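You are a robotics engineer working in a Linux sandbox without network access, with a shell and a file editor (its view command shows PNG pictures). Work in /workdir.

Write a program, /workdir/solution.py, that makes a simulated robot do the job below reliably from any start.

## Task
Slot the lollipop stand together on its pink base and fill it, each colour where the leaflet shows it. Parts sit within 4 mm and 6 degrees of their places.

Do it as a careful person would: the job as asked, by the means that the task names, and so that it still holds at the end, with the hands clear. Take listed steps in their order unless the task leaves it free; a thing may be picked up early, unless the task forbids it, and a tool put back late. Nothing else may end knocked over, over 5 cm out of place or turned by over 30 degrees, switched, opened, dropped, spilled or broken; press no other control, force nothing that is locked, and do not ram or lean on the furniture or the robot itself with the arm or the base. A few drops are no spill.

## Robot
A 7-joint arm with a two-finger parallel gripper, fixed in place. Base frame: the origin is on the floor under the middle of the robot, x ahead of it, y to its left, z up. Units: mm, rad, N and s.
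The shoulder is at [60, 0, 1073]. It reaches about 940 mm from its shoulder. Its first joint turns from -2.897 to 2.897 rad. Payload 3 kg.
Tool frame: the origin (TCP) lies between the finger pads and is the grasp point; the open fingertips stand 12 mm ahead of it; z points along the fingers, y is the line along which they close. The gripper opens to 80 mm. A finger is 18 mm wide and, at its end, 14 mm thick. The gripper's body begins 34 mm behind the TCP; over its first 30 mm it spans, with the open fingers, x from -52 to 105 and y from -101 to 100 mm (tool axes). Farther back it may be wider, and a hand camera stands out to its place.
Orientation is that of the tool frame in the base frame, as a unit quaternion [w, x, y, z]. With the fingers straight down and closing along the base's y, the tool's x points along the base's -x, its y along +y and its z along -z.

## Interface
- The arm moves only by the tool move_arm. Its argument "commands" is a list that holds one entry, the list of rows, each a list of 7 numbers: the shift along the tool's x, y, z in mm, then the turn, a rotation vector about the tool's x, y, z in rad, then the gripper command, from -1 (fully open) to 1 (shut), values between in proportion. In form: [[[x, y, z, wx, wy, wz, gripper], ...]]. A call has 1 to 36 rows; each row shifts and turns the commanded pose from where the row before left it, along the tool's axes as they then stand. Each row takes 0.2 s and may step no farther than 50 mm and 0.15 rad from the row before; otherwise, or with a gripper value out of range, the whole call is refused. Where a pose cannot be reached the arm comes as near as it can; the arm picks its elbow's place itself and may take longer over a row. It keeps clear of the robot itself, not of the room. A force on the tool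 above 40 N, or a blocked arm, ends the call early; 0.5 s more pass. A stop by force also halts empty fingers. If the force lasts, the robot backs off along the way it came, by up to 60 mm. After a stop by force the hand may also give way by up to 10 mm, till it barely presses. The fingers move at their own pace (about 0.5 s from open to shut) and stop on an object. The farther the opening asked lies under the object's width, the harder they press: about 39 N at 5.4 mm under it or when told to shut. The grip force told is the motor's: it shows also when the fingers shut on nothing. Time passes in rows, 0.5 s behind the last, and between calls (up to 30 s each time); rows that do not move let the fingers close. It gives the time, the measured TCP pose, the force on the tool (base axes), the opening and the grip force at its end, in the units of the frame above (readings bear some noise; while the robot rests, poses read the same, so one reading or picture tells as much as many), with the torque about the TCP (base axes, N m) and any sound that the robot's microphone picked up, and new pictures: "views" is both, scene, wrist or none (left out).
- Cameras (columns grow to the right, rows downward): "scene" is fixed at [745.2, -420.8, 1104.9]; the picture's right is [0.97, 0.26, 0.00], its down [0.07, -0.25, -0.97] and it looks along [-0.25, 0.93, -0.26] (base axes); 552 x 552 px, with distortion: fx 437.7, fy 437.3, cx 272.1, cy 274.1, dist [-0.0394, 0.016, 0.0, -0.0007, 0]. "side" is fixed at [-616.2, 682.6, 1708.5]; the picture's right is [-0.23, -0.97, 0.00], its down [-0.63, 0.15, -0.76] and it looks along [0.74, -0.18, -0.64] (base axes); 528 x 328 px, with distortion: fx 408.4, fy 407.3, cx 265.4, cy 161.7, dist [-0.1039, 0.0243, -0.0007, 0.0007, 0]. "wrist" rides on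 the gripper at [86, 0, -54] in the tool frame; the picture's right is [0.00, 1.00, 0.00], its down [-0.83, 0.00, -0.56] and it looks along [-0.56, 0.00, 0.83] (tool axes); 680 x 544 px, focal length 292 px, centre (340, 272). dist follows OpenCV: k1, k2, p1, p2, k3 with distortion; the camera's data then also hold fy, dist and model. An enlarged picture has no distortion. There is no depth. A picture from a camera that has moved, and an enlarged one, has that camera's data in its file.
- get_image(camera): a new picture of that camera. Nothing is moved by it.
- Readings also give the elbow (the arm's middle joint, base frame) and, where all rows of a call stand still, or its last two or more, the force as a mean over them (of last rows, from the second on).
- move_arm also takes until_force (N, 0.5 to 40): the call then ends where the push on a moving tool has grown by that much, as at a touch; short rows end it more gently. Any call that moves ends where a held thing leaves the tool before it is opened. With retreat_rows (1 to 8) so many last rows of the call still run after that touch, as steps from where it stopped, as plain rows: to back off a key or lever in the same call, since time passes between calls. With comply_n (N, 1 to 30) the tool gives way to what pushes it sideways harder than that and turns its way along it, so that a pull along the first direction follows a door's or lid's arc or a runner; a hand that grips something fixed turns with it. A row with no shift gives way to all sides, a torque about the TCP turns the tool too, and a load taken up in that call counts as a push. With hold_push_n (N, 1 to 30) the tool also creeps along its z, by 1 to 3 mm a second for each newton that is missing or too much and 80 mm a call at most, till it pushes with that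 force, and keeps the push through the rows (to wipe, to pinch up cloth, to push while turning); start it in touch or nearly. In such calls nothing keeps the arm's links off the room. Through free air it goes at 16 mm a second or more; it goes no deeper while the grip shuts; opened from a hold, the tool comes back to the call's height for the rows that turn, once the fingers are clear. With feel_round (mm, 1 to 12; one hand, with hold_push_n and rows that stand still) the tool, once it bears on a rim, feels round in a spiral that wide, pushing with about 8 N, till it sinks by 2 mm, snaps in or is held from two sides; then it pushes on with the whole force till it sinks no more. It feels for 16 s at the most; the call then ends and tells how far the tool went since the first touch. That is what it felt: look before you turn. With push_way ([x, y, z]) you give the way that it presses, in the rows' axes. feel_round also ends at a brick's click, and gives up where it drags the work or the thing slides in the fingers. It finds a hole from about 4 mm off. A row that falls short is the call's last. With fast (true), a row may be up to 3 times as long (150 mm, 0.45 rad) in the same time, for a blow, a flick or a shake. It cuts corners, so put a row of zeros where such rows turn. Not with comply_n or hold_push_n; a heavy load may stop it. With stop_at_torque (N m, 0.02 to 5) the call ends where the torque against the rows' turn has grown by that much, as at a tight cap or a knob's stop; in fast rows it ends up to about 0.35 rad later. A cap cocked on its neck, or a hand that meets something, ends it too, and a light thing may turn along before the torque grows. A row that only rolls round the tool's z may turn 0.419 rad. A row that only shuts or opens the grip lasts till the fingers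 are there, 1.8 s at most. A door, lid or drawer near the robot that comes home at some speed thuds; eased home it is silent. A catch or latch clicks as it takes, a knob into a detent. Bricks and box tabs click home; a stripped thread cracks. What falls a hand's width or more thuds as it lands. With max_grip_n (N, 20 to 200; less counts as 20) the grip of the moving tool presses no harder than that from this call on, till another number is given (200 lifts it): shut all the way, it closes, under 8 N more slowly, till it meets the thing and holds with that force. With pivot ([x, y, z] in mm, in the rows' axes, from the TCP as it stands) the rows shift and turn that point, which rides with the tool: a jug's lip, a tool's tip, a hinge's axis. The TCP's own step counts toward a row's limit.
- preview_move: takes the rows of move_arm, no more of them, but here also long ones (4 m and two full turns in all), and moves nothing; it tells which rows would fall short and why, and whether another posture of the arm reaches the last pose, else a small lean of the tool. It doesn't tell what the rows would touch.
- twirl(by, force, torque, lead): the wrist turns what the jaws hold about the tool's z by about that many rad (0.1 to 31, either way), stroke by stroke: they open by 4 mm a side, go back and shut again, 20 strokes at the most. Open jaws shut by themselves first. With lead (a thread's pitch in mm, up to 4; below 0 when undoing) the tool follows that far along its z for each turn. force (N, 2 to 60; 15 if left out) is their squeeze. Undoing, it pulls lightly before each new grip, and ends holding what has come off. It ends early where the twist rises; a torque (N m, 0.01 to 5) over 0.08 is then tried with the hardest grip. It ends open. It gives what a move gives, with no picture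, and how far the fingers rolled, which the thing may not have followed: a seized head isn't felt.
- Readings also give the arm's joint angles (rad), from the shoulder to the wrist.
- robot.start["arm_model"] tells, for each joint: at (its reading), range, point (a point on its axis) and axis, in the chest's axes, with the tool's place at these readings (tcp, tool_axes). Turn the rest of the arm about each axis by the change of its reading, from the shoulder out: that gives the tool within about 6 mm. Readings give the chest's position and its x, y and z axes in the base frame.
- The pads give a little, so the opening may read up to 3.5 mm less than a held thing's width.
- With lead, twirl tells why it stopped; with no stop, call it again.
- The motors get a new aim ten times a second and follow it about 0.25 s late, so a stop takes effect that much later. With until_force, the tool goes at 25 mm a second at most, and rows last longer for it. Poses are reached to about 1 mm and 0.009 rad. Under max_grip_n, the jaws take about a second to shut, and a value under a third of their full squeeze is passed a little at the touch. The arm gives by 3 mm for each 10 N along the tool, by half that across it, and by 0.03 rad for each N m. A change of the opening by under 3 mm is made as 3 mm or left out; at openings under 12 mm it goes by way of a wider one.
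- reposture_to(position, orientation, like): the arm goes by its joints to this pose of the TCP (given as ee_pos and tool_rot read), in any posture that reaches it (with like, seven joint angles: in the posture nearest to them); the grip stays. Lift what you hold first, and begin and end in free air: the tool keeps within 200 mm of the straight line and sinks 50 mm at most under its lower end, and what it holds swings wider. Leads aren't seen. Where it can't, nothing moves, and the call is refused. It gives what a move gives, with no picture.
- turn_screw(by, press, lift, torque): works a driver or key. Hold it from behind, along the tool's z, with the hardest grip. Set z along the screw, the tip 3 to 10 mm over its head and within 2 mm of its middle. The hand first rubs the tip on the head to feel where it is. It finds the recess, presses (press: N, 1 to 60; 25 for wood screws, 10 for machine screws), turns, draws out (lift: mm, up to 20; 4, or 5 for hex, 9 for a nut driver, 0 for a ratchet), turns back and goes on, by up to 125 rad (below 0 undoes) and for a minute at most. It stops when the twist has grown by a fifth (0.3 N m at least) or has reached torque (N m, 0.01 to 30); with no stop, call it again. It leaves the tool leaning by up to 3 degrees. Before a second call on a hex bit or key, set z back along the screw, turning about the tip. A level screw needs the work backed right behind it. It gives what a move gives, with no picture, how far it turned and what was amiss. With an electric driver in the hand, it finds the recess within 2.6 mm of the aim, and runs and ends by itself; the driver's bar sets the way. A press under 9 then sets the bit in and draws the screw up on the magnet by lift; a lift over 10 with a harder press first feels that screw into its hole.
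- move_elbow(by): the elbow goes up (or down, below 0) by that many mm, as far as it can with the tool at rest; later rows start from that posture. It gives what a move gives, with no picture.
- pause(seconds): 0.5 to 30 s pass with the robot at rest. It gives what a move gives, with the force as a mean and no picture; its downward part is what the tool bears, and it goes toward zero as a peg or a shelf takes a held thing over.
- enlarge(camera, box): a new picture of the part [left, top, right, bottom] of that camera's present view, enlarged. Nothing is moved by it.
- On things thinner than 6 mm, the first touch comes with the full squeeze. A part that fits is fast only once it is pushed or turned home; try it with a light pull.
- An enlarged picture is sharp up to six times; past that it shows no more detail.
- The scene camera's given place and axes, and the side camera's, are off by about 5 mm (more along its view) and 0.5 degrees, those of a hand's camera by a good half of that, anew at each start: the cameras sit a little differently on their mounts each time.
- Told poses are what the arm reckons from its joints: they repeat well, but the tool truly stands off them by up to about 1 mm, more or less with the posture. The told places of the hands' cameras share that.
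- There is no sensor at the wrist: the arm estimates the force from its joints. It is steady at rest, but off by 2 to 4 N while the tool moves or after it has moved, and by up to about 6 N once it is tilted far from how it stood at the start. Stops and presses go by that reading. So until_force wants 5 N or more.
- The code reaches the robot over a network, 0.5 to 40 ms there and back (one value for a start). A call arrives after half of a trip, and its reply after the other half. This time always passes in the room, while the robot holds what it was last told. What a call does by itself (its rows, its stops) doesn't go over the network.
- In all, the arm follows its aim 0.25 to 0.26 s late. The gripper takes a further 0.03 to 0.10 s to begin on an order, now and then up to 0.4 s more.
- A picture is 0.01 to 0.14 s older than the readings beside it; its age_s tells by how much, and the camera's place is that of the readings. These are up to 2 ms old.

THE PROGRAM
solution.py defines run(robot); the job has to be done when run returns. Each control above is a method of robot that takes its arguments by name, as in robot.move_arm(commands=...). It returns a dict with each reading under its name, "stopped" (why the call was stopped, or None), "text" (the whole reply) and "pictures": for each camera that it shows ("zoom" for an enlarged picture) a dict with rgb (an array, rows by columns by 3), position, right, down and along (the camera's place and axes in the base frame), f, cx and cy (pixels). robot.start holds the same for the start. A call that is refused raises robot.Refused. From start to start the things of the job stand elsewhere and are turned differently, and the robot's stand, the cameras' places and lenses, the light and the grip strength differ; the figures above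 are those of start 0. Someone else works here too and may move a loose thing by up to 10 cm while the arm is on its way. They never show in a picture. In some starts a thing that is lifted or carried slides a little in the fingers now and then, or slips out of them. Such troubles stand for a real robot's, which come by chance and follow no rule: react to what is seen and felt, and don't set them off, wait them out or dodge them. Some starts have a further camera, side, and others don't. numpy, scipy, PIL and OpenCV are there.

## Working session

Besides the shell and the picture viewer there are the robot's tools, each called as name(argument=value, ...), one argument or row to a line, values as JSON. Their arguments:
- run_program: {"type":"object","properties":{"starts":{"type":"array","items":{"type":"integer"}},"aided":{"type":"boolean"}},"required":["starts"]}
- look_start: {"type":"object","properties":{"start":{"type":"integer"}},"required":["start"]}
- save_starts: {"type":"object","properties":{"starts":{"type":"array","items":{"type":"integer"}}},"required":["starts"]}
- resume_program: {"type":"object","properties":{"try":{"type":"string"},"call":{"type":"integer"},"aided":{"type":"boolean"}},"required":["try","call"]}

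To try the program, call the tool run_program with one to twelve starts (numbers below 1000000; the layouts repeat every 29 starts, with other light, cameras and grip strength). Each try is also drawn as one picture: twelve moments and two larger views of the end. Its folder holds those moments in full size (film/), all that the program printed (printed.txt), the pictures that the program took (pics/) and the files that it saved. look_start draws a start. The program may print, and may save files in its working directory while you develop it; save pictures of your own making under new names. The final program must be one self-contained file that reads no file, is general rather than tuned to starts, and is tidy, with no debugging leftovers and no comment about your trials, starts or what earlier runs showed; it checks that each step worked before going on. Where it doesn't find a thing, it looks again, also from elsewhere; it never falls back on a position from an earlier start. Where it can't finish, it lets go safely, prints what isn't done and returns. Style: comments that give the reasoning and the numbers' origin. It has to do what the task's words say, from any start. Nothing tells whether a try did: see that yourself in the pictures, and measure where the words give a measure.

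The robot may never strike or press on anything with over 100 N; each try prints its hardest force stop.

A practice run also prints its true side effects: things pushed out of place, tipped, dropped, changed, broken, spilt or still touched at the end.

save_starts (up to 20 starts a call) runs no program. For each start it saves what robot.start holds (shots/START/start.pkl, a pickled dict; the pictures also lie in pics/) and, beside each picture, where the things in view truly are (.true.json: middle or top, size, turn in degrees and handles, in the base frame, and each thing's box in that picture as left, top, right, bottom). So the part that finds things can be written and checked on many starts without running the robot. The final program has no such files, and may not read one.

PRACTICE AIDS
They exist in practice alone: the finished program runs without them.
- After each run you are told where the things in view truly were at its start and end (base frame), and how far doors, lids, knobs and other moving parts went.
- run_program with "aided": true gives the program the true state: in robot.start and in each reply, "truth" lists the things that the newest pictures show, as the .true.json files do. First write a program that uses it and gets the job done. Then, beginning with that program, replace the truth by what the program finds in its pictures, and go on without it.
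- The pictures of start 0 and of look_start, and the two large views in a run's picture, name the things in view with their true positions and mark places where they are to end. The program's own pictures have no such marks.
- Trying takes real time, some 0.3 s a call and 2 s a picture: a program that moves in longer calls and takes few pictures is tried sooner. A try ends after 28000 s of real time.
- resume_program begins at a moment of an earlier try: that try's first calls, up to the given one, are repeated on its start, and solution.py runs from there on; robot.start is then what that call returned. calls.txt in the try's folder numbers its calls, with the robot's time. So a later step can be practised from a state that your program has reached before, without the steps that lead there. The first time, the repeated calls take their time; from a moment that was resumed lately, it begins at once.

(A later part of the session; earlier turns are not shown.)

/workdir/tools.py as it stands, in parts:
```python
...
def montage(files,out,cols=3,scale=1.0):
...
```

run_program(
  starts=[5017,5018,5019,5020,5021,5022,5023,5024,5025,5026],
)

```text
start 5017: the program ran to its end; ended at 839 s after 618 calls; force stops 0; side effects: none; picture: runs/060_start5017/film.png
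truly, at the start (base frame, mm): stand base middle [501.0, 665.0, 752.0], turned -142.0 degrees; stepped side middle [229.0, 790.0, 833.0], turned -31.0 degrees; stepped side middle [320.0, 787.0, 833.0], turned 149.0 degrees; drilled rail middle [182.0, 617.0, 751.0], turned -21.0 degrees; drilled rail middle [372.0, 390.0, 751.0], turned 115.0 degrees; header card middle [240.0, 732.0, 792.0], turned -31.0 degrees; red lollipop middle [503.0, 303.0, 748.0], turned -5.0 degrees; yellow lollipop middle [704.0, 412.0, 748.0], turned -129.0 degrees; green lollipop middle [438.0, 458.0, 748.0], turned -178.0 degrees; green lollipop middle [580.0, 201.0, 748.0], turned -98.0 degrees; red lollipop middle [597.0, 572.0, 748.0], turned 46.0 degrees; yellow lollipop middle [527.0, 427.0, 748.0], turned 100.0 degrees; panel holder middle [263.0, 770.0, 753.0], turned -31.0 degrees
truly, at the end (base frame, mm): stand base middle [501.0, 665.0, 752.0], turned -142.0 degrees; stepped side middle [428.0, 608.0, 837.0], turned 128.0 degrees; stepped side middle [572.0, 722.0, 837.0], turned 129.0 degrees; drilled rail middle [496.0, 671.0, 841.0], turned -142.0 degrees; drilled rail middle [526.0, 633.0, 796.0], turned 38.0 degrees; header card middle [471.0, 703.0, 934.0], turned -142.0 degrees; red lollipop middle [495.0, 673.0, 881.0], turned -179.0 degrees; yellow lollipop middle [524.0, 635.0, 836.0], turned -179.0 degrees; green lollipop middle [451.0, 638.0, 881.0], turned -180.0 degrees; green lollipop middle [569.0, 670.0, 836.0], turned -176.0 degrees; red lollipop middle [481.0, 599.0, 836.0], turned 168.0 degrees; yellow lollipop middle [536.0, 706.0, 881.0], turned -147.0 degrees; drilled block middle [608.0, 325.0, 754.0], turned -45.0 degrees; leaflet middle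 [874.0, 514.0, 873.0], turned -51.0 degrees
Trying again: the header card does not go in
Trying again: the card has turned in the fingers
The yellow lollipop in the back rail may lean too far.

start 5018: the program ran to its end; ended at 244 s after 159 calls; force stops 0; side effects: none; picture: runs/060_start5018/film.png
truly, at the start (base frame, mm): stand base middle [283.0, 536.0, 752.0], turned -48.0 degrees; stepped side middle [91.0, 779.0, 833.0], turned -11.0 degrees; stepped side middle [178.0, 808.0, 833.0], turned 169.0 degrees; drilled rail middle [-17.0, 590.0, 751.0], turned 132.0 degrees; drilled rail middle [272.0, 247.0, 751.0], turned -58.0 degrees; header card middle [122.0, 729.0, 792.0], turned -11.0 degrees; red lollipop middle [612.0, 358.0, 748.0], turned 59.0 degrees; yellow lollipop middle [76.0, 490.0, 748.0], turned 35.0 degrees; green lollipop middle [497.0, 340.0, 748.0], turned -172.0 degrees; green lollipop middle [212.0, 436.0, 748.0], turned -132.0 degrees; red lollipop middle [505.0, 452.0, 748.0], turned 58.0 degrees; yellow lollipop middle [445.0, 149.0, 748.0], turned -84.0 degrees; drilled block middle [396.0, 325.0, 754.0], turned -45.0 degrees
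truly, at the end (base frame, mm): stand base middle [283.0, 536.0, 752.0], turned -48.0 degrees; stepped side middle [221.0, 604.0, 837.0], turned 42.0 degrees; stepped side middle [345.0, 468.0, 837.0], turned 42.0 degrees; drilled rail middle [252.0, 508.0, 796.0], turned 132.0 degrees; drilled rail middle [259.0, 310.0, 751.0], turned -60.0 degrees; header card middle [122.0, 729.0, 792.0], turned -11.0 degrees; red lollipop middle [612.0, 358.0, 748.0], turned 59.0 degrees; yellow lollipop middle [76.0, 490.0, 748.0], turned 35.0 degrees; green lollipop middle [497.0, 340.0, 748.0], turned -172.0 degrees; green lollipop middle [167.0, 440.0, 748.0], turned 3.0 degrees; red lollipop middle [505.0, 452.0, 748.0], turned 58.0 degrees; yellow lollipop middle [445.0, 149.0, 748.0], turned -84.0 degrees; drilled block middle [396.0, 325.0, 754.0], turned -45.0 degrees; leaflet middle [622.0, 606.0, 873.0], turned -48.0 degrees
Trying again: the rail is not where it was
Not finished: the rail cannot be reached
The back rail is not in place.
The header card is not in place.
The green lollipop in the back rail is not in place.
The red lollipop in the back rail is not in place.
The yellow lollipop in the back rail is not in place.
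The red lollipop in the front rail is not in place.
The yellow lollipop in the front rail is not in place.
The green lollipop in the front rail is not in place.

start 5019: the program ran to its end; ended at 780 s after 549 calls; force stops 0; side effects: none; picture: runs/060_start5019/film.png
truly, at the start (base frame, mm): stand base middle [400.0, 499.0, 752.0], turned -46.0 degrees; stepped side middle [210.0, 765.0, 833.0], turned -28.0 degrees; stepped side middle [301.0, 767.0, 833.0], turned 152.0 degrees; drilled rail middle [124.0, 619.0, 751.0], turned -21.0 degrees; drilled rail middle [292.0, 383.0, 751.0], turned -43.0 degrees; header card middle [225.0, 707.0, 792.0], turned -28.0 degrees; red lollipop middle [586.0, 464.0, 748.0], turned 95.0 degrees; yellow lollipop middle [616.0, 117.0, 749.0], turned 8.0 degrees; green lollipop middle [692.0, 332.0, 748.0], turned -141.0 degrees; green lollipop middle [389.0, 246.0, 748.0], turned 93.0 degrees; red lollipop middle [625.0, 411.0, 748.0], turned -76.0 degrees; yellow lollipop middle [511.0, 185.0, 748.0], turned -15.0 degrees
truly, at the end (base frame, mm): stand base middle [400.0, 499.0, 752.0], turned -46.0 degrees; stepped side middle [336.0, 565.0, 837.0], turned 44.0 degrees; stepped side middle [464.0, 433.0, 837.0], turned 44.0 degrees; drilled rail middle [405.0, 504.0, 841.0], turned -46.0 degrees; drilled rail middle [370.0, 470.0, 796.0], turned -46.0 degrees; header card middle [435.0, 534.0, 934.0], turned -46.0 degrees; red lollipop middle [407.0, 506.0, 881.0], turned 143.0 degrees; yellow lollipop middle [372.0, 473.0, 836.0], turned -78.0 degrees; green lollipop middle [411.0, 433.0, 836.0], turned -170.0 degrees; green lollipop middle [367.0, 547.0, 881.0], turned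 168.0 degrees; red lollipop middle [334.0, 512.0, 836.0], turned 106.0 degrees; yellow lollipop middle [445.0, 467.0, 881.0], turned -178.0 degrees; drilled block middle [573.0, 290.0, 754.0], turned -45.0 degrees; leaflet middle [767.0, 500.0, 873.0], turned -46.0 degrees
Trying again: the yellow lollipop is not where it was

start 5020: the program ran to its end; ended at 77 s after 39 calls; force stops 0; side effects: none; picture: runs/060_start5020/film.png
truly, at the start (base frame, mm): stand base middle [578.0, 456.0, 752.0], turned -44.0 degrees; stepped side middle [333.0, 643.0, 833.0], turned -13.0 degrees; stepped side middle [421.0, 668.0, 833.0], turned 167.0 degrees; drilled rail middle [221.0, 539.0, 751.0], turned 130.0 degrees; drilled rail middle [503.0, 335.0, 751.0], turned -41.0 degrees; header card middle [362.0, 591.0, 792.0], turned -13.0 degrees; red lollipop middle [671.0, 141.0, 748.0], turned 43.0 degrees; yellow lollipop middle [485.0, 247.0, 749.0], turned 17.0 degrees; green lollipop middle [867.0, 148.0, 748.0], turned 134.0 degrees; green lollipop middle [847.0, 233.0, 748.0], turned 173.0 degrees; red lollipop middle [588.0, 157.0, 748.0], turned 41.0 degrees; yellow lollipop middle [730.0, 370.0, 748.0], turned -74.0 degrees; panel holder middle [372.0, 634.0, 753.0], turned -13.0 degrees
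truly, at the end (base frame, mm): stand base middle [578.0, 456.0, 752.0], turned -44.0 degrees; stepped side middle [333.0, 643.0, 833.0], turned -13.0 degrees; stepped side middle [421.0, 668.0, 833.0], turned 167.0 degrees; drilled rail middle [221.0, 539.0, 751.0], turned 130.0 degrees; drilled rail middle [503.0, 335.0, 751.0], turned -41.0 degrees; header card middle [362.0, 591.0, 792.0], turned -13.0 degrees; red lollipop middle [671.0, 141.0, 748.0], turned 43.0 degrees; yellow lollipop middle [485.0, 247.0, 749.0], turned 17.0 degrees; green lollipop middle [867.0, 148.0, 748.0], turned 134.0 degrees; green lollipop middle [847.0, 233.0, 748.0], turned 173.0 degrees; red lollipop middle [588.0, 157.0, 748.0], turned 41.0 degrees; yellow lollipop middle [730.0, 370.0, 748.0], turned -74.0 degrees
Not finished: the pink base was not found

start 5021: the program ran to its end; ended at 845 s after 589 calls; force stops 0; side effects: none; picture: runs/060_start5021/film.png
truly, at the start (base frame, mm): stand base middle [399.0, 555.0, 752.0], turned -47.0 degrees; stepped side middle [172.0, 763.0, 833.0], turned -45.0 degrees; stepped side middle [260.0, 738.0, 833.0], turned 135.0 degrees; drilled rail middle [41.0, 733.0, 751.0], turned 145.0 degrees; drilled rail middle [193.0, 548.0, 751.0], turned 148.0 degrees; header card middle [169.0, 703.0, 792.0], turned -45.0 degrees; red lollipop middle [604.0, 455.0, 748.0], turned -160.0 degrees; yellow lollipop middle [612.0, 325.0, 793.0], turned -19.0 degrees; green lollipop middle [267.0, 405.0, 749.0], turned -38.0 degrees; green lollipop middle [615.0, 208.0, 748.0], turned 110.0 degrees; red lollipop middle [593.0, 204.0, 749.0], turned 34.0 degrees; yellow lollipop middle [335.0, 345.0, 748.0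], turned -100.0 degrees; drilled block middle [544.0, 341.0, 754.0], turned -36.0 degrees
truly, at the end (base frame, mm): stand base middle [399.0, 555.0, 752.0], turned -47.0 degrees; stepped side middle [336.0, 623.0, 837.0], turned 43.0 degrees; stepped side middle [462.0, 488.0, 837.0], turned 43.0 degrees; drilled rail middle [404.0, 560.0, 841.0], turned 133.0 degrees; drilled rail middle [369.0, 527.0, 796.0], turned 133.0 degrees; header card middle [434.0, 588.0, 934.0], turned -47.0 degrees; red lollipop middle [406.0, 562.0, 881.0], turned 124.0 degrees; yellow lollipop middle [444.0, 521.0, 881.0], turned 7.0 degrees; green lollipop middle [409.0, 489.0, 836.0], turned 58.0 degrees; green lollipop middle [369.0, 602.0, 881.0], turned 164.0 degrees; red lollipop middle [332.0, 571.0, 836.0], turned 74.0 degrees; yellow lollipop middle [371.0, 529.0, 836.0], turned 111.0 degrees; drilled block middle [544.0, 340.0, 754.0], turned -36.0 degrees; leaflet middle [762.0, 527.0, 873.0], turned -46.0 degrees
Trying again: the red lollipop had to be pushed into the open
Trying again: the green lollipop is not where it was

start 5022: the program ran to its end; ended at 759 s after 531 calls; force stops 0; side effects: none; picture: runs/060_start5022/film.png
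truly, at the start (base frame, mm): stand base middle [553.0, 372.0, 752.0], turned -49.0 degrees; stepped side middle [314.0, 567.0, 833.0], turned -29.0 degrees; stepped side middle [406.0, 566.0, 833.0], turned 151.0 degrees; drilled rail middle [191.0, 486.0, 751.0], turned -60.0 degrees; drilled rail middle [458.0, 268.0, 751.0], turned -48.0 degrees; header card middle [328.0, 509.0, 792.0], turned -29.0 degrees; red lollipop middle [728.0, 258.0, 748.0], turned 53.0 degrees; yellow lollipop middle [782.0, 267.0, 748.0], turned 84.0 degrees; green lollipop middle [323.0, 323.0, 748.0], turned -130.0 degrees; green lollipop middle [561.0, 117.0, 748.0], turned 15.0 degrees; red lollipop middle [912.0, 51.0, 748.0], turned 161.0 degrees; yellow lollipop middle [728.0, -21.0, 748.0], turned 0.0 degrees; drilled block middle [714.0, 149.0, 754.0], turned -45.0 degrees
truly, at the end (base frame, mm): stand base middle [553.0, 372.0, 752.0], turned -49.0 degrees; stepped side middle [494.0, 442.0, 837.0], turned 41.0 degrees; stepped side middle [614.0, 302.0, 837.0], turned 41.0 degrees; drilled rail middle [559.0, 377.0, 841.0], turned 131.0 degrees; drilled rail middle [522.0, 345.0, 796.0], turned 131.0 degrees; header card middle [591.0, 403.0, 934.0], turned 131.0 degrees; red lollipop middle [561.0, 379.0, 881.0], turned 112.0 degrees; yellow lollipop middle [525.0, 347.0, 836.0], turned 83.0 degrees; green lollipop middle [560.0, 306.0, 836.0], turned 168.0 degrees; green lollipop middle [526.0, 420.0, 881.0], turned 116.0 degrees; red lollipop middle [487.0, 389.0, 836.0], turned 97.0 degrees; yellow lollipop middle [597.0, 337.0, 881.0], turned 173.0 degrees; leaflet middle [864.0, 393.0, 873.0], turned -42.0 degrees; drilled block middle [714.0, 149.0, 754.0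], turned -45.0 degrees

start 5023: the program ran to its end; ended at 667 s after 478 calls; force stops 0; side effects: none; picture: runs/060_start5023/film.png
truly, at the start (base frame, mm): stand base middle [524.0, 496.0, 752.0], turned -38.0 degrees; stepped side middle [297.0, 711.0, 833.0], turned -20.0 degrees; stepped side middle [387.0, 724.0, 833.0], turned 160.0 degrees; drilled rail middle [194.0, 584.0, 751.0], turned 143.0 degrees; drilled rail middle [396.0, 430.0, 751.0], turned -49.0 degrees; header card middle [319.0, 655.0, 792.0], turned -20.0 degrees; red lollipop middle [680.0, 360.0, 748.0], turned -162.0 degrees; yellow lollipop middle [419.0, 290.0, 748.0], turned -61.0 degrees; green lollipop middle [575.0, 152.0, 748.0], turned -144.0 degrees; green lollipop middle [692.0, 69.0, 748.0], turned 128.0 degrees; red lollipop middle [538.0, 261.0, 748.0], turned -77.0 degrees; yellow lollipop middle [762.0, 422.0, 748.0], turned -123.0 degrees; panel holder middle [334.0, 697.0, 753.0], turned -20.0 degrees
truly, at the end (base frame, mm): stand base middle [524.0, 496.0, 752.0], turned -38.0 degrees; stepped side middle [452.0, 554.0, 837.0], turned 52.0 degrees; stepped side middle [597.0, 440.0, 837.0], turned 52.0 degrees; drilled rail middle [528.0, 502.0, 841.0], turned -38.0 degrees; drilled rail middle [499.0, 464.0, 796.0], turned 142.0 degrees; header card middle [554.0, 535.0, 934.0], turned 142.0 degrees; red lollipop middle [457.0, 501.0, 836.0], turned 106.0 degrees; yellow lollipop middle [501.0, 466.0, 836.0], turned 98.0 degrees; green lollipop middle [487.0, 539.0, 881.0], turned 97.0 degrees; green lollipop middle [544.0, 433.0, 836.0], turned -153.0 degrees; red lollipop middle [530.0, 504.0, 881.0], turned 112.0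 degrees; yellow lollipop middle [573.0, 471.0, 881.0], turned -178.0 degrees; leaflet middle [838.0, 536.0, 873.0], turned -46.0 degrees; drilled block middle [679.0, 254.0, 754.0], turned -45.0 degrees

start 5024: the program ran to its end; ended at 910 s after 618 calls; force stops 0; side effects: none; picture: runs/060_start5024/film.png
truly, at the start (base frame, mm): stand base middle [559.0, 361.0, 752.0], turned -45.0 degrees; stepped side middle [377.0, 610.0, 833.0], turned -70.0 degrees; stepped side middle [447.0, 550.0, 833.0], turned 110.0 degrees; drilled rail middle [283.0, 435.0, 751.0], turned -54.0 degrees; drilled rail middle [441.0, 213.0, 751.0], turned 138.0 degrees; header card middle [350.0, 557.0, 792.0], turned -70.0 degrees; red lollipop middle [824.0, 206.0, 748.0], turned 140.0 degrees; yellow lollipop middle [668.0, 456.0, 748.0], turned -73.0 degrees; green lollipop middle [899.0, 137.0, 748.0], turned 100.0 degrees; green lollipop middle [450.0, 290.0, 748.0], turned -147.0 degrees; red lollipop middle [821.0, 21.0, 748.0], turned 124.0 degrees; yellow lollipop middle [560.0, 124.0, 748.0], turned 144.0 degrees
truly, at the end (base frame, mm): stand base middle [559.0, 361.0, 752.0], turned -45.0 degrees; stepped side middle [494.0, 426.0, 837.0], turned 45.0 degrees; stepped side middle [624.0, 296.0, 837.0], turned 45.0 degrees; drilled rail middle [564.0, 366.0, 841.0], turned -45.0 degrees; drilled rail middle [530.0, 332.0, 796.0], turned -45.0 degrees; header card middle [593.0, 395.0, 934.0], turned 135.0 degrees; red lollipop middle [566.0, 368.0, 881.0], turned 138.0 degrees; yellow lollipop middle [605.0, 329.0, 881.0], turned 108.0 degrees; green lollipop middle [526.0, 408.0, 881.0], turned 87.0 degrees; green lollipop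 middle [571.0, 294.0, 836.0], turned 137.0 degrees; red lollipop middle [493.0, 373.0, 836.0], turned 107.0 degrees; yellow lollipop middle [532.0, 334.0, 836.0], turned 87.0 degrees; drilled block middle [714.0, 148.0, 754.0], turned -45.0 degrees; leaflet middle [947.0, 350.0, 873.0], turned -42.0 degrees

start 5025: the program ran to its end; ended at 653 s after 478 calls; force stops 0; side effects: none; picture: runs/060_start5025/film.png
truly, at the start (base frame, mm): stand base middle [433.0, 566.0, 752.0], turned 36.0 degrees; stepped side middle [163.0, 697.0, 833.0], turned -42.0 degrees; stepped side middle [252.0, 677.0, 833.0], turned 138.0 degrees; drilled rail middle [57.0, 590.0, 751.0], turned 141.0 degrees; drilled rail middle [310.0, 314.0, 751.0], turned -41.0 degrees; header card middle [163.0, 638.0, 792.0], turned -42.0 degrees; red lollipop middle [592.0, 334.0, 748.0], turned 62.0 degrees; yellow lollipop middle [570.0, 97.0, 748.0], turned 131.0 degrees; green lollipop middle [480.0, 170.0, 749.0], turned -17.0 degrees; green lollipop middle [502.0, 430.0, 748.0], turned 140.0 degrees; red lollipop middle [413.0, 185.0, 748.0], turned 120.0 degrees; yellow lollipop middle [523.0, 108.0, 748.0], turned 176.0 degrees; panel holder middle [192.0, 671.0, 753.0], turned -42.0 degrees
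truly, at the end (base frame, mm): stand base middle [433.0, 566.0, 752.0], turned 36.0 degrees; stepped side middle [358.0, 513.0, 837.0], turned 126.0 degrees; stepped side middle [507.0, 621.0, 837.0], turned 126.0 degrees; drilled rail middle [429.0, 572.0, 841.0], turned 36.0 degrees; drilled rail middle [457.0, 534.0, 796.0], turned -144.0 degrees; header card middle [404.0, 605.0, 934.0], turned -144.0 degrees; red lollipop middle [427.0, 575.0, 881.0], turned -156.0 degrees; yellow lollipop middle [456.0, 536.0, 836.0], turned -138.0 degrees; green lollipop middle [382.0, 543.0, 881.0], turned -156.0 degrees; green lollipop middle [501.0, 570.0, 836.0], turned -156.0 degrees; red lollipop middle [410.0, 504.0, 836.0], turned -157.0 degrees; yellow lollipop middle [477.0, 604.0, 881.0], turned 180.0 degrees; leaflet middle [796.0, 564.0, 873.0], turned -46.0 degrees; drilled block middle [537.0, 255.0, 754.0], turned -45.0 degrees

start 5026: the program ran to its end; ended at 827 s after 585 calls; force stops 0; side effects: none; picture: runs/060_start5026/film.png
truly, at the start (base frame, mm): stand base middle [508.0, 601.0, 752.0], turned 52.0 degrees; stepped side middle [215.0, 724.0, 833.0], turned -13.0 degrees; stepped side middle [303.0, 749.0, 833.0], turned 167.0 degrees; drilled rail middle [146.0, 552.0, 751.0], turned 154.0 degrees; drilled rail middle [419.0, 413.0, 751.0], turned -25.0 degrees; header card middle [245.0, 672.0, 792.0], turned -13.0 degrees; red lollipop middle [714.0, 288.0, 748.0], turned -160.0 degrees; yellow lollipop middle [805.0, 173.0, 748.0], turned -124.0 degrees; green lollipop middle [483.0, 236.0, 748.0], turned 40.0 degrees; green lollipop middle [553.0, 427.0, 748.0], turned 28.0 degrees; red lollipop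 middle [620.0, 354.0, 748.0], turned 67.0 degrees; yellow lollipop middle [604.0, 99.0, 748.0], turned -80.0 degrees; drilled block middle [608.0, 255.0, 754.0], turned -45.0 degrees; leaflet middle [861.0, 383.0, 873.0], turned -39.0 degrees
truly, at the end (base frame, mm): stand base middle [508.0, 601.0, 752.0], turned 52.0 degrees; stepped side middle [450.0, 529.0, 837.0], turned 142.0 degrees; stepped side middle [565.0, 673.0, 837.0], turned 142.0 degrees; drilled rail middle [540.0, 576.0, 796.0], turned 52.0 degrees; drilled rail middle [503.0, 605.0, 841.0], turned 52.0 degrees; header card middle [470.0, 630.0, 934.0], turned -129.0 degrees; red lollipop middle [501.0, 608.0, 881.0], turned -165.0 degrees; yellow lollipop middle [543.0, 573.0, 836.0], turned -175.0 degrees; green lollipop middle [578.0, 618.0, 836.0], turned -173.0 degrees; green lollipop middle [464.0, 563.0, 881.0], turned -173.0 degrees; red lollipop middle [504.0, 534.0, 836.0], turned -162.0 degrees; yellow lollipop middle [535.0, 651.0, 881.0], turned -161.0 degrees; leaflet middle [861.0, 383.0, 873.0], turned -39.0 degrees
```

```bash
cd /workdir && ls runs/060_start5020/pics; cat runs/060_start5020/calls.txt | tr '\n' ';' | cut -c1-1200; python3 - <<'E'
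from tools import *
fs=sorted(glob.glob('runs/060_start5020/pics/*.png'))
montage(fs,'v/m.png',4,0.5)
E
```

```text
000_scene.json
000_scene.png
000_side.json
000_side.png
000_wrist.json
000_wrist.png
002_wrist.json
002_wrist.png
003_scene.json
003_scene.png
006_wrist.json
006_wrist.png
009_wrist.json
009_wrist.png
014_wrist.json
014_wrist.png
020_wrist.json
020_wrist.png
026_wrist.json
026_wrist.png
039_wrist.json
039_wrist.png
047_wrist.json
047_wrist.png
050_wrist.json
050_wrist.png
1 1.0 s move_arm;2 1.0 s get_image;3 1.0 s get_image;4 3.0 s move_arm;5 4.3 s move_arm;6 4.3 s get_image;7 6.5 s move_arm;8 6.5 s get_image;9 9.3 s move_arm;10 11.0 s move_arm;11 12.4 s reposture_to;12 12.4 s get_image;13 15.6 s move_arm;14 17.0 s reposture_to;15 20.1 s move_arm;16 21.4 s reposture_to;17 21.4 s get_image;18 24.2 s move_arm;19 27.1 s move_arm;20 28.9 s reposture_to;21 31.6 s move_arm;22 31.6 s get_image;23 34.9 s move_arm;24 36.2 s reposture_to;25 41.7 s move_arm;26 42.6 s move_arm;27 43.5 s move_arm;28 50.4 s reposture_to;29 52.5 s move_arm;30 55.6 s move_arm;31 55.6 s get_image;32 60.2 s move_arm;33 64.5 s move_arm;34 67.0 s reposture_to;35 72.1 s move_arm;36 74.6 s reposture_to;37 74.6 s get_image;38 77.1 s move_arm;39 77.1 s get_image;
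```

View /workdir/v/m.png

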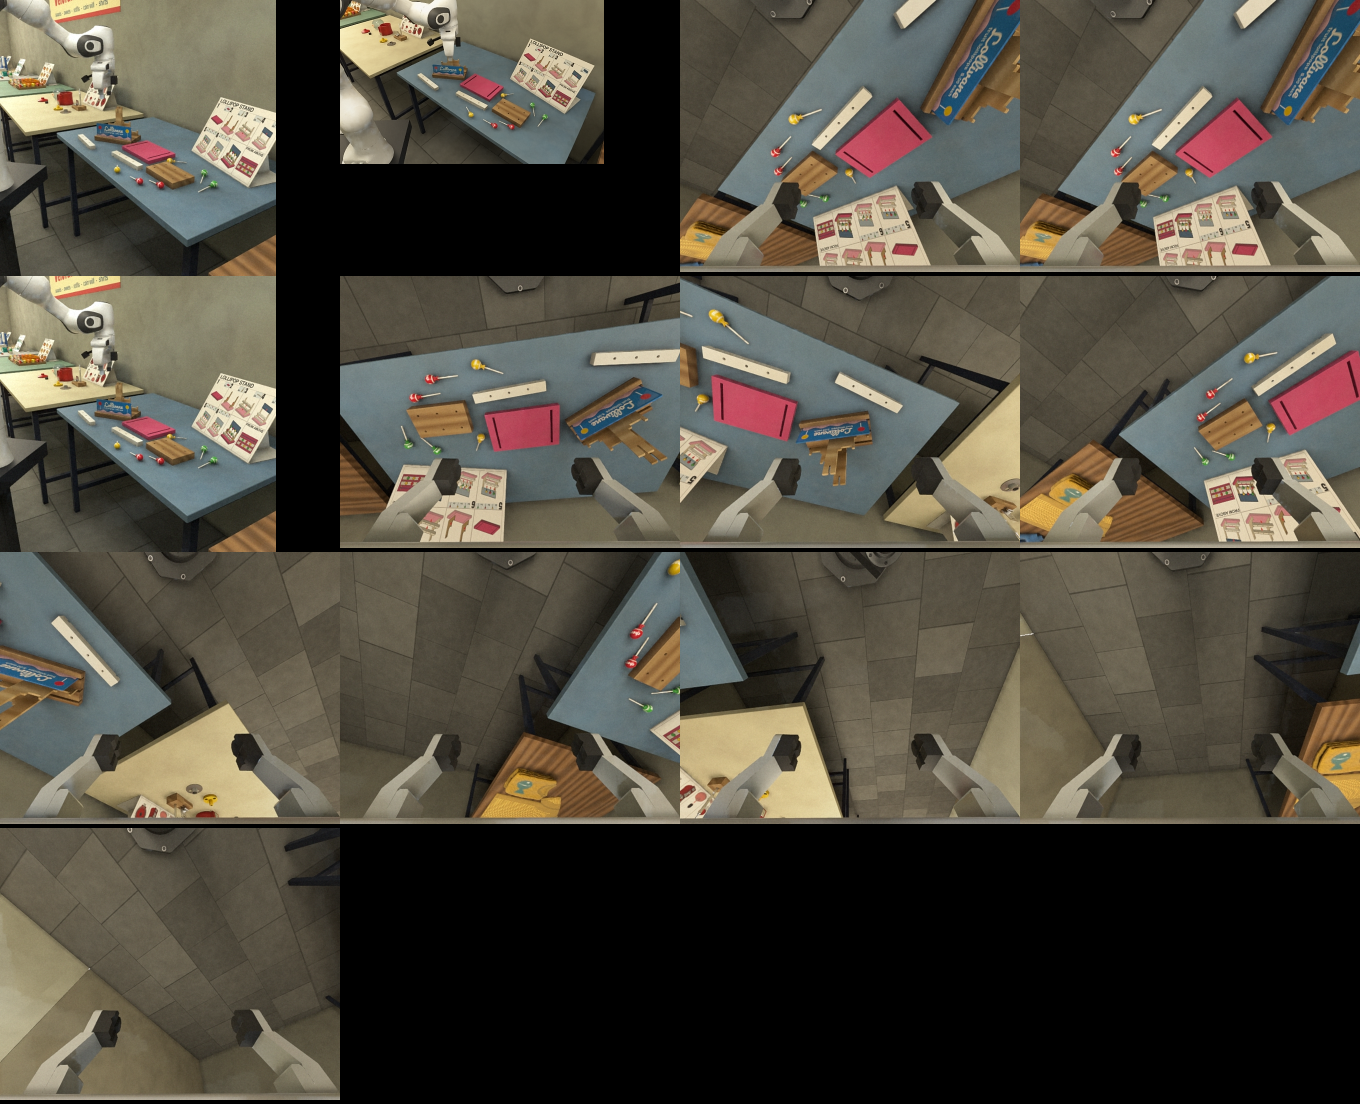

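```bash
cd /workdir && cat src/d_vision.py
```

```text
# ---------------------------------------------------------------------------------------------------------------------
# Pictures, and fitting shapes to them
# ---------------------------------------------------------------------------------------------------------------------

# Middle and half width of the hue (degrees), least and greatest saturation and least brightness, under white light.
COLOURS = {"pink": (338, 12, 0.40, 1.1, 0.10), "red": (359, 11, 0.22, 1.1, 0.10), "yellow": (52, 13, 0.25, 1.1, 0.15),
           "green": (120, 35, 0.20, 1.1, 0.06), "wood": (29, 11, 0.27, 0.80, 0.10), "blue": (210, 16, 0.44, 1.1, 0.10),
           "table": (212, 25, 0.11, 0.48, 0.10), "white": (0, 200, -0.1, 0.15, 0.50)}


def ramp(value, width):
    return np.clip(0.5 + value / width, 0, 1)


def likeness(rgb, colour):
    """How well each pixel fits a colour's name, from 0 to 1."""
    hue, saturation, value = cv2.split(cv2.cvtColor(rgb, cv2.COLOR_RGB2HSV))
    middle, half, least, most, dimmest = COLOURS[colour]
    return (ramp(half - np.abs((hue - middle + 180) % 360 - 180), 6) * ramp(saturation - least, 0.08)
            * ramp(most - saturation, 0.08) * ramp(value - dimmest, 0.5 * dimmest))


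class Camera:
    """What has to be learnt of a camera before use: its colour cast, and how it sits off its told place."""

    def __init__(self):
        self.gains, self.offset = np.ones(3, np.float32), np.eye(4)


class View:
    """A picture without distortion, with the boxes (hand, held part) that stood before the camera."""

    def __init__(self, picture, camera, screens=()):
        self.camera, self.screens, self.raw = camera, list(screens), picture["rgb"]
        self.told = shift(picture["position"])
        self.told[:3, :3] = Rotation.from_matrix(np.c_[picture["right"], picture["down"], picture["along"]]).as_matrix()
        self.focal = picture["f"]
        self.centre = np.array([picture["cx"], picture["cy"]]) - 0.5  # from the picture's corner to array indices
        balanced = np.minimum(self.raw * (camera.gains / np.float32(255)), 1)  # keeps an overexposed white white
        self.rgb = cv2.GaussianBlur(balanced, (0, 0), 0.7)

    @property
    def pose(self):
        return self.told @ self.camera.offset

    def pixels_of(self, ahead):
        """Pixels of points that are given in the camera's frame."""
        return self.centre + self.focal * ahead[..., :2] / np.maximum(ahead[..., 2:], 1e-3)

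    def project(self, points):
        return self.pixels_of(carry(inv(self.pose), points))

    def at_height(self, pixel, height):
        ray = self.pose[:3, :3] @ np.r_[(pixel - self.centre) / self.focal, 1]
        return self.pose[:3, 3] + np.multiply.outer((height - self.pose[2, 3]) / min(ray[2], -1e-3), ray)

    def shows(self, points, screens=()):
        pixels = self.project(points)
        shown = np.all((pixels > 3) & (pixels < np.array(self.rgb.shape[1::-1]) - 4), axis=-1)
        shown[shown] = ~hidden(points[shown], self.pose[:3, 3], self.screens, grow=1.5)
        shown[shown] = ~hidden(points[shown], self.pose[:3, 3], screens, grow=-0.3)
        return shown

    def sample(self, pixels):
        pixels = np.clip(pixels, -9, 9999).astype(np.float32)
        return cv2.remap(self.rgb, pixels[..., 0], pixels[..., 1], cv2.INTER_LINEAR, borderMode=cv2.BORDER_REPLICATE)


class Sighting:
    """The steps in colour that one view shows near the expected edges of one thing."""
    CHOICES = 5

    def __init__(self, view, shape, pose, screens):
        self.view, self.shape = view, shape
        places, directions, outward = shape.outline(carry(inv(pose), view.pose[:3, 3]))
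        pixels = view.project(carry(pose, places))
        along = view.project(carry(pose, places + 0.1 * directions)) - pixels
        scale = view.focal / norm(carry(pose, places) - view.pose[:3, 3], axis=1)
        keep = view.shows(carry(pose, places), screens) & (norm(along, axis=1) > 0.01 * scale)  # not seen end on
        self.places, self.pixels, self.along = places[keep], pixels[keep], unit(along[keep])
        self.normals = self.along[:, ::-1] * [1, -1]
        out = ((view.project(carry(pose, self.places + 0.1 * outward[keep])) - self.pixels) * self.normals).sum(1)
        self.normals[out < 0] *= -1
        self.on_outline = outward[keep].any(1)

    def search(self, reach):
        """Notes, for each edge sample, the strongest few steps within its reach (pixels) across the edge."""
        offsets = np.arange(-np.ceil(reach.max()) - 3, np.ceil(reach.max()) + 3.1, 0.5)
        lines = self.pixels[:, None] + offsets[:, None] * self.normals[:, None]
        profile = sum(self.view.sample(lines + aside * self.along[:, None]) for aside in (-1, 0, 1)) / 3
        own = likeness(profile, self.shape.colour)
        if isinstance(self.shape, Lollipop):  # stick and print are white
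            own = np.maximum(own * (self.places[:, 2:] > -STICK_START - 1), likeness(1.5 * profile, "white"))
        inside, outside = own[:, :-8], own[:, 8:]
        step = norm(profile[:, 3:] - profile[:, :-3], axis=2)
        step = (step[:, 1:] + step[:, :-1]) / 2
        before, here, after = step[:, 1:-3], step[:, 2:-2], step[:, 3:-1]
        # A sharpening camera rings beside a strong step, so weak neighbours of one do not count.
        peak = (here > before) & (here >= after) & (here > 0.3 * cv2.dilate(here, np.ones((1, 13), np.uint8)))
        peak &= np.abs(offsets[4:-4]) <= reach[:, None]
        contrast = here / (0.15 + profile[:, 4:-4].max(2))
        strength = peak * contrast ** 2 / (contrast ** 2 + 0.06 ** 2)
        strength *= np.where(self.on_outline[:, None], 0.3 + 0.3 * inside + 0.4 * inside * (1 - outside), 0.6)
        places = offsets[4:-4] + 0.25 * (after - before) / np.maximum(2 * here - before - after, 1e-6) * peak
        best = np.argsort(-strength, axis=1)[:, :self.CHOICES]
        self.steps, self.strengths, self.coloured = (np.take_along_axis(a, best, 1) for a in (places, strength, inside))

    def offsets(self, camera_from_thing):
        return ((self.view.pixels_of(carry(camera_from_thing, self.places)) - self.pixels) * self.normals).sum(1)


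class Fit:
    """Finds the values, in units of their spread, at which the expected edges lie best on the seen ones.

    arrange(values) gives the pose of each of the shapes, and may also set the camera's offset. support is the share
    of the expected edges that were seen, for the direction of motion in which that share is least: a rail that has
    slid along itself fails by its ends. colour is the share of the seen outline with the right colour inside.
    """

    def __init__(self, shapes, views, arrange, count, screens=()):
        self.values, self.share, self.support, self.colour, self.samples = np.zeros(count), 0.0, 0.0, 0.0, 0
        self.closeness, self.seen = 0.0, 0
        for widest, starts in ((60, 40), (12, 8), (2.5, 1)):
            poses = arrange(self.values)
            sightings = []
            for index, view in itertools.product(range(len(shapes)), views):
                others = [b for k, shape in enumerate(shapes) if k != index for b in moved(poses[k], shape.boxes)]
                sighting = Sighting(view, shapes[index], poses[index], [*screens, *others])
                if len(sighting.places):
                    sightings.append((index, sighting))
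            self.samples = sum(len(s.places) for _, s in sightings)
            if self.samples < 15:
                self.share = self.support = 0.0
                break
            slopes = self.slopes(sightings, arrange)
            for (_, sighting), slope in zip(sightings, slopes):
                sighting.search(np.clip(2.5 * norm(slope, axis=1) + 2, 0, widest))
            self.settle([s for _, s in sightings], np.vstack(slopes), starts, widest)
        self.poses = arrange(self.values)

    def slopes(self, sightings, arrange):
        """How far each edge sample moves across its edge for a unit of each value."""
        columns = []
        for nudge in np.eye(len(self.values)) * 0.01:
            poses = arrange(self.values + nudge)
            columns.append([s.offsets(inv(s.view.pose) @ poses[index]) / 0.01 for index, s in sightings])
        return [np.stack(of_sighting, 1) for of_sighting in zip(*columns)]

    def settle(self, sightings, slopes, starts, widest):
        """From several starts at once: share each sample among its steps, solve, and narrow the sharing."""
        steps, strengths, coloured, on_outline = (np.concatenate([getattr(s, name) for s in sightings])
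                                                  for name in ("steps", "strengths", "coloured", "on_outline"))
        identity = np.eye(len(self.values))
        changes = np.random.default_rng(0).normal(size=(starts, len(identity))) * (np.arange(starts) > 0)[:, None]
        alike = max(1, len(steps) / 60)  # neighbouring samples err alike, so they count as about 60 in all
        first = np.clip(0.5 * np.median(norm(slopes, axis=1)), 1, widest / 3)
        for width in np.r_[np.geomspace(first, 0.6, 9), 0.6, 0.6]:
            errors = steps - (changes @ slopes.T)[:, :, None]
            pull = strengths * np.exp(-0.5 * (errors / width) ** 2)
            share = pull / (pull.sum(2, keepdims=True) + 0.15) / (alike * width ** 2)
            normal = (slopes.T * share.sum(2)[:, None, :]) @ slopes + identity
            wanted = (share * errors).sum(2) @ slopes - (self.values + changes)
            changes = changes + np.linalg.solve(normal, wanted[..., None])[..., 0]
        best = np.argmax(pull.max(2).sum(1) / alike - 0.15 * ((self.values + changes) ** 2).sum(1))
        self.values, self.closeness = self.values + changes[best], pull[best].max(1).mean()
        matched = (np.abs(errors[best]) < 1.3) & (strengths > 0.12)
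        seen, due = matched.any(1), matched.any(1) | on_outline  # a crease may be lit so evenly that it does not show
        told, possible = (slopes[k].T @ slopes[k] + 4 * alike * identity for k in (seen, due))
        self.seen, self.share = seen.sum(), seen.sum() / max(due.sum(), 1)
        self.support = min(np.linalg.eigvals(inv(possible) @ told).real.min(), self.share)
        self.colour = (coloured * matched).max(1)[on_outline].sum() / max((seen & on_outline).sum(), 1)

    @property
    def pose(self):
        return self.poses[0]

    @property
    def good(self):
        return self.support > 0.42 and self.support * self.colour > 0.14


def fit_things(things, views, shifts, turns, screens=(), frame=None):
    """Fits things as one body that may be off by about shifts (mm) and turns (rad) along and about a frame's axes."""
    frame = shift(things[0].middle) if frame is None else frame
    spread = np.r_[np.broadcast_to(shifts, 3), np.broadcast_to(turns, 3)]
    local = [inv(frame) @ thing.pose for thing in things]

    def arrange(values):
        change = frame @ shift((values * spread)[:3]) @ turn((values * spread)[3:])
        return [change @ pose for pose in local]

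    return Fit([thing.shape for thing in things], views, arrange, 6, screens)


def calibrate(camera, base, views):
    """Fits the base and the camera's offset (told as about 3 mm and 0.3 degrees) to views from all round."""
    spread = np.array([6, 6, 6, 0.002, 0.002, 0.04, 3, 3, 4, 0.006, 0.006, 0.006])

    def arrange(values):
        place, lean, offset, twist = np.split(values * spread, 4)
        camera.offset = shift(offset) @ turn(twist)
        return [base.pose @ shift(place) @ turn(lean)]

    return Fit([BASE], views, arrange, 12)
```

```bash
cd /workdir && cat src/e_finding.py
```

```text
# ---------------------------------------------------------------------------------------------------------------------
# Finding things whose places are not known
# ---------------------------------------------------------------------------------------------------------------------

def blobs(view, colour, closing=3):
    """Area, middle and box of each patch of a colour, the largest first."""
    mask = (likeness(view.rgb, colour) > 0.5).astype(np.uint8)
    mask = cv2.morphologyEx(mask, cv2.MORPH_CLOSE, cv2.getStructuringElement(cv2.MORPH_ELLIPSE, (closing, closing)))
    count, _, stats, middles = cv2.connectedComponentsWithStats(mask)
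    return sorted(((stats[k, 4], middles[k], stats[k, :4]) for k in range(1, count)), key=lambda blob: -blob[0])


def base_rays(views):
    """Eye and direction towards the base, for each view that shows a large pink patch whole."""
    rays = []
    for view in views:
        for area, middle, (left, top, width, height) in blobs(view, "pink", 7)[:1]:
            if area > 2500 and min(left, top) > 0 and left + width < view.rgb.shape[1]:
                eye = view.pose[:3, 3]
                rays.append((eye, unit(view.at_height(middle, eye[2] - 100) - eye)))
    return rays


def meeting_point(rays):
    across = [np.eye(3) - np.outer(direction, direction) for _, direction in rays]
    return np.linalg.solve(sum(across), sum(a @ eye for a, (eye, _) in zip(across, rays)))


class Plan:
    """The views' colours laid on a level plane. What lies in that plane is sharp, and all else smears."""
    CELL = 4.0

    def __init__(self, views, middle, half_size, height):
        ticks = np.arange(-half_size, half_size + 1, self.CELL)
        self.points = np.stack([*np.meshgrid(ticks + middle[0], ticks + middle[1]),
                                np.full((len(ticks),) * 2, float(height))], -1)
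        self.layers = [(view.sample(view.project(self.points)), view.shows(self.points)) for view in views]

    def of(self, colour):
        return (sum(likeness(rgb, colour) * shown for rgb, shown in self.layers)
                / np.maximum(sum(shown for _, shown in self.layers), 1)).astype(np.float32)

    def table_outline(self):
        count, labels, stats, _ = cv2.connectedComponentsWithStats(
            cv2.morphologyEx((self.of("table") > 0.6).astype(np.uint8), cv2.MORPH_OPEN, np.ones((5, 5), np.uint8)))
        large = [k for k in range(1, count) if stats[k, 4] > 0.05 * stats[1:, 4].max()]
        return cv2.convexHull(self.points[np.isin(labels, large)][:, :2].astype(np.float32))

    def matches(self, colours, footprint, surround, full_turn=False):
        """Level poses, the best first, at which the footprint has the colours and the rest of the surround is table."""
        evidence = sum(self.of(colour) for colour in colours) - self.of("table")
        radius = int(norm(surround, axis=1).max() / self.CELL) + 1
        angles = np.arange(0, 360 if full_turn else 180, 4) * DEG
        scores = []
        for angle in angles:
            inner, outer = (cv2.fillPoly(np.zeros((2 * radius + 1,) * 2, np.float32), [np.int32(
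                16 * (np.dot(polygon, about(2, angle)[:2, :2].T) / self.CELL + radius))], 1.0, shift=4)
                for polygon in (footprint, surround))
            ring = outer * (1 - inner)
            scores.append(cv2.filter2D(evidence, -1, 0.6 * inner / inner.sum() - 0.4 * ring / ring.sum()))
        best, which = np.max(scores, 0), np.argmax(scores, 0)
        peaks = np.argwhere((best == cv2.dilate(best, np.ones((9, 9), np.uint8))) & (best > 0.33))
        return [shift(self.points[i, j]) @ turn(angles[which[i, j]] * Z)
                for i, j in sorted(peaks, key=lambda peak: -best[tuple(peak)])[:8]]


class Scene:
    """All that is known to be on the table."""

    def __init__(self):
        self.table_height, self.table_outline, self.things = 0.0, None, []

    def missing(self):
        return [shape.name for shape, count in KIT.items() if len(self.all(shape)) < count]

    def gone(self, thing, pose, views):
        """Whether the views look on where the thing would be in this pose, and show another colour there."""
        points, screens = carry(pose, thing.shape.inside), boxes_of(self.things, [thing])
        shown = sum(view.shows(points, screens).mean() for view in views)
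        return shown > 0.6 and colour_share(views, points[None], thing.shape.colour, screens)[0] < 0.15

    def all(self, shape):
        return [thing for thing in self.things if thing.shape is shape]

    def from_edge(self, point):
        """How far inside the table's outline a point lies."""
        return cv2.pointPolygonTest(self.table_outline, (float(point[0]), float(point[1])), True)

    def possible(self, thing, leeway=0):
        """Whether a thing can be there: over the table, not inside another, and, if a lollipop, not afloat."""
        bearers = self.all(HOLDER) if thing.shape in (SIDE, CARD) else []
        centres = carry(thing.pose, thing.shape.balls[:, :3])
        gaps = room_round(centres[:, None], np.zeros(1), boxes_of(self.things, bearers))
        if self.from_edge(thing.pose[:3, 3]) < -30:
            return False
        if isinstance(thing.shape, Lollipop):
            lies = min(gaps[0], centres[0, 2] - self.table_height) < BALL_RADIUS + 9 + leeway
            return gaps[0] > 6 and (lies or (thing.pose[2, 2] > 0.3 and gaps.min() < 5 + leeway))
        return np.mean(gaps < 4) < 0.08

    def locate(self, thing, views, shifts, turns):
        """Fits a thing. Far views tell little of height, so it is taken to lie on the table if that fits as well."""
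        screens = boxes_of(self.things, [thing])
        fit = fit_things([thing], views, shifts, turns, screens)
        flat = Thing(thing.shape, lying(Thing(thing.shape, fit.pose), self.table_height))
        if isinstance(thing.shape, Lollipop) and np.all(np.less(apart(flat.pose, fit.pose), (15, 0.5))):
            flat_fit = fit_things([flat], views, (3, 3, 0.5), (0.01, 0.01, 0.1), screens)
            return flat_fit if flat_fit.closeness > 0.85 * fit.closeness else fit
        return fit

    def add_best(self, shape, guesses, views, shifts, turns, count):
        """Fits the shape from each guess, and adds the best fits until there are count things of this shape."""
        screens, scored = boxes_of(self.things), []
        for guess in guesses:
            if self.possible(Thing(shape, guess), leeway=15):
                fit = self.locate(Thing(shape, guess), views, shifts, turns)
                if shape is RAIL and lacks_holes(fit.pose, views, screens):  # then it has rolled over
                    fit = max((self.locate(Thing(RAIL, rolled(fit.pose, k)), views, 4, 0.05) for k in (1, 2, 3)),
                              key=lambda other: other.closeness - lacks_holes(other.pose, views, screens))
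                filled = colour_share(views, carry(fit.pose, shape.inside)[None], shape.colour, screens)[0]
                scored += [(fit.support + filled, fit)] if fit.good else []
        for score, fit in sorted(scored, key=lambda entry: -entry[0]):
            if score > shape.least_score and len(self.all(shape)) < count and self.possible(Thing(shape, fit.pose)):
                again = self.locate(Thing(shape, fit.pose), views, shifts, turns)
                self.things.append(Thing(shape, max(fit, again, key=lambda fit: fit.support).pose))

    def plan(self, views, height):
        low, high = self.table_outline.min(0)[0], self.table_outline.max(0)[0]
        return Plan(views, (low + high) / 2, (high - low).max() / 2, self.table_height + height)

    def find_slabs(self, shape, colours, views, count):
        """Things that stand flat on the table and are oblong from above."""
        if len(self.all(shape)) < count:
            length, width, height = 2 * shape.boxes[0][1]
            tops = self.plan(views, height).matches(colours, rectangle(length, width),
                                                    rectangle(length + 40, width + 40))
            self.add_best(shape, [top @ shift(-height * Z) for top in tops], views, (6, 6, 0.5),
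                          (0.003, 0.003, 0.05), count)

    def find_fallen(self, shape, views, count):
        """A rail that has dropped may lie aslant on other things. Poses are drawn at random about each patch of its
        colour, and then ever closer about those that have the colour within them and not round them."""
        if len(self.all(shape)) >= count:
            return
        random, screens, half = np.random.default_rng(0), boxes_of(self.things), shape.boxes[0][1]
        known = boxes_of(thing for thing in self.things if thing.shape.colour == shape.colour)
        inside = np.array([[x, y, 0] for x in np.linspace(-0.95, 0.95, 9) for y in (-0.5, 0.5)]) * half
        outside = np.vstack([inside * [1, 4, 1], np.outer([-1.15, -1.1, 1.1, 1.15], half * X)])
        rays = [(view, view.at_height(middle, self.table_height + np.arange(10, 130, 10)))
                for view in views for area, middle, _ in blobs(view, shape.colour) if area > 300]
        seeds = [ray for view, ray in rays if self.from_edge(ray[0]) > 0 and view.shows(ray[:1], known)[0]]
        if not seeds:
            return
        best, spread = np.pad(np.vstack(seeds), ((0, 0), (0, 2))), np.array([15, 15, 8, 3, 0.3])
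        for size in (6000, 2000, 1000, 1000):
            drawn = random.choice(best, size) + spread * random.normal(size=(size, 5))
            poses = np.array([shift(place) for place in drawn[:, :3]])
            poses[:, :3, :3] = about(2, drawn[:, 3]) @ about(1, drawn[:, 4])
            within, beyond = (colour_share(views, carry_each(poses, points), shape.colour, screens)
                              for points in (inside, outside))
            order = np.argsort(beyond - within)
            best, spread = drawn[order[:40]], 0.7 * np.minimum(spread, [15, 15, 8, 0.2, 0.2])
        guesses = [rolled(poses[index] @ shift(-half * Z), k / 3) for k, index in enumerate(order[:18])]
        self.add_best(shape, guesses, views, 5, 0.1, count)

    def find_leaflet(self, views):
        """Only the sheet's foot lies in the table's plane: it is a white band with the table before it."""
        if not self.all(LEAFLET):
            feet = self.plan(views, 0).matches(["white"], rectangle(420, 30, 15), rectangle(480, 50, -5), True)
            self.add_best(LEAFLET, feet[:3], views, (10, 10, 1), (0.015, 0.015, 0.04), 1)

    def find_racked(self, shape, views, count):
        """Panels in the holder: slides the shape along each groove, either way round, to where its colour is."""
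        for holder in self.all(HOLDER) if len(self.all(shape)) < count else []:
            inside = shape.balls[shape.balls[:, 2] > 25, :3]
            high = shape.edges[(shape.edges[:, 2] > 45) & (shape.edges[:, 10] > 0.5)]
            outside = (high[:, :3] + 10 * high[:, 6:9]) * [1, 0, 1]
            guesses = []
            for groove in GROOVE_YS:
                poses = [holder.pose @ shift(x, groove, GROOVE_FLOOR) @ turn(angle * Z)
                         for x in range(-70, 71, 4) for angle in ((0, np.pi) if shape is SIDE else (0,))]
                within, beyond = (colour_share(views, carry_each(poses, points), shape.colour, boxes_of(self.all(CARD)))
                                  for points in (inside, outside))
                best = np.argmax(within - 0.5 * beyond)
                if within[best] > 0.08:  # views from straight above show little of a panel's face
                    guesses.append(poses[best])
            self.add_best(shape, guesses, views, (3, 3, 1), (0.035, 0.035, 0.02), count)

    def find_lollipops(self, colour, views, count):
        """Follows the ray through each patch of the colour to the height at which the other views show it too."""
        shape, screens, balls = LOLLIPOPS[colour], boxes_of(self.things), []
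        if len(self.all(shape)) >= count:
            return
        known = boxes_of(self.all(shape))
        rises = np.r_[BALL_RADIUS:190:3]
        for view in views:
            for area, middle, _ in blobs(view, colour, 5)[:12]:
                centres = view.at_height(middle, self.table_height + rises)
                sizes = np.pi * (view.focal * BALL_RADIUS / carry(inv(view.pose), centres)[:, 2]) ** 2
                likely = (area > 0.3 * sizes) & (area < 5 * sizes) & view.shows(centres, screens)
                likely &= room_round(centres[:, None], np.zeros(1), screens) > 8
                likely &= view.shows(centres[:1], known)  # else the patch is that of a lollipop already found
                if likely.any() and self.from_edge(centres[likely][-1]) > -150:
                    share = colour_share(views, centres[:, None] + shape.inside, colour, screens) * likely
                    share -= rises / 1500  # of heights that fit alike, the lowest is the likeliest
                    if share.max() > 0.3:
                        balls.append((share.max(), centres[np.argmax(share)]))
        centres = []
        for _, centre in sorted(balls, key=lambda ball: -ball[0]):
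            if all(norm(centre - other) > 15 for other in centres) and self.from_edge(centre) > -30:
                centres.append(centre)
        guesses = [shift(centre - 3 * way) @ swing(-Z, way)  # the wrapper's frill draws the patch towards the stick
                   for centre in centres[:6] for way in self.stick_ways(centre, views)]
        self.add_best(shape, guesses, views, 3, 0.1, count)

    def stick_ways(self, centre, views):
        """The likeliest directions of a ball's stick: those of a white line that is brighter than its two flanks."""
        ways = np.array([np.cos(dip) * level(angle) - np.sin(dip) * Z for dip in np.arange(-57, 91, 6) * DEG
                         for angle in np.arange(0, 360, 3 / max(np.cos(dip), 0.05)) * DEG])
        ways = ways[centre[2] + STICK_END * ways[:, 2] > self.table_height - 12]
        points = centre + ways[:, None] * np.linspace(STICK_START + 4, STICK_END - 4, 10)[:, None]
        total, seen = np.zeros(len(ways)), np.zeros(len(ways))
        for view in views:
            pixels, shown = view.project(points), view.shows(points, boxes_of(self.things))
            flank = unit(pixels[:, -1:] - pixels[:, :1])[..., ::-1] * [1, -1] * (
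                7 * view.focal / norm(centre - view.pose[:3, 3]))
            white = [view.sample(pixels + aside * flank).min(2) for aside in (-1, -0.25, 0, 0.25, 1)]
            ridge = np.max(white[1:4], 0) - np.maximum(white[0], white[4])
            total, seen = total + (np.clip(ridge, -0.02, 0.15) * shown).sum(1), seen + shown.sum(1)
        scores, chosen = total / (seen + 0.2 * seen.max() + 1), []
        for index in np.argsort(-scores)[:200]:
            if scores[index] > 0.4 * scores.max() and all(ways[index] @ way < np.cos(20 * DEG) for way in chosen):
                chosen.append(ways[index])
        return chosen[:3]

    def find_missing(self, views):
        """Large things come first, since they hide smaller ones and bear prints that look like them."""
        self.find_leaflet(views)
        self.find_slabs(HOLDER, ["wood", "blue"], views, 1)
        self.find_slabs(BLOCK, ["wood"], views, 1)
        self.find_racked(CARD, views, 1)
        self.find_racked(SIDE, views, 2)
        self.find_slabs(RAIL, ["white"], views, 2)
        self.find_fallen(RAIL, views, 2)
        for colour in FLAVOURS:
            self.find_lollipops(colour, views, 2)


def colour_share(views, points, colour, screens):
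    """For each set of points (sets, points, 3), the share of their sightings that have the colour."""
    total, seen = np.zeros(len(points)), np.zeros(len(points))
    for view in views:
        shown = view.shows(points, screens)
        total += (likeness(view.sample(view.project(points)), colour) * shown).sum(1)
        seen += shown.sum(1)
    return total / (seen + 0.5 * points.shape[1])  # a glimpse of a few points proves little


def lacks_holes(pose, views, screens):
    """Whether a rail is seen to be plain where its holes would be. They are a quarter darker at the least."""
    holes, faces = (carry(pose, np.array([[[x + dx, dy, RAIL_HEIGHT] for dx in steps for dy in (-2, 0, 2)]
                                          for x in HOLE_XS])) for steps in ((-4, -2, 0, 2, 4), (-14, -11, 11, 14)))
    shades = [0]
    for view in views:
        if unit(carry(inv(pose), view.pose[:3, 3]))[2] > 0.25:
            hole, face = (view.sample(view.project(points)).mean(2).min(1) for points in (holes, faces))
            shades.extend((hole / (face + 1e-3))[view.shows(holes, screens).all(1)])
    return np.median(shades) > 0.9


def read_leaflet(leaflet, views):
    """The colours of the back and the front row, from the left, or None if the views do not show them clearly.

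    The leaflet's last panel shows the stand from above, card at the top, with the balls at these places on the page.
    """
    spots = np.array([[[x + dx, 0, z + dz] for dx in (-2, 0, 2) for dz in (-2, 0, 2)]
                      for z in (67, 48) for x in (130, 151.5, 173)])
    grids = [carry(leaflet.pose @ SHEET, spots + [dx, 0, dz]) for dx in range(-6, 7, 3) for dz in range(-6, 7, 3)]
    shares = max((np.array([colour_share(views, grid, colour, []) for colour in FLAVOURS]) for grid in grids),
                 key=lambda shares: shares.max(0).sum())
    colours, (_, second, first) = [FLAVOURS[k] for k in shares.argmax(0)], np.sort(shares, 0)
    if np.all(first > 2 * second + 0.1) and sorted(colours) == sorted(2 * FLAVOURS):
        return colours[:3], colours[3:]
    return None
```

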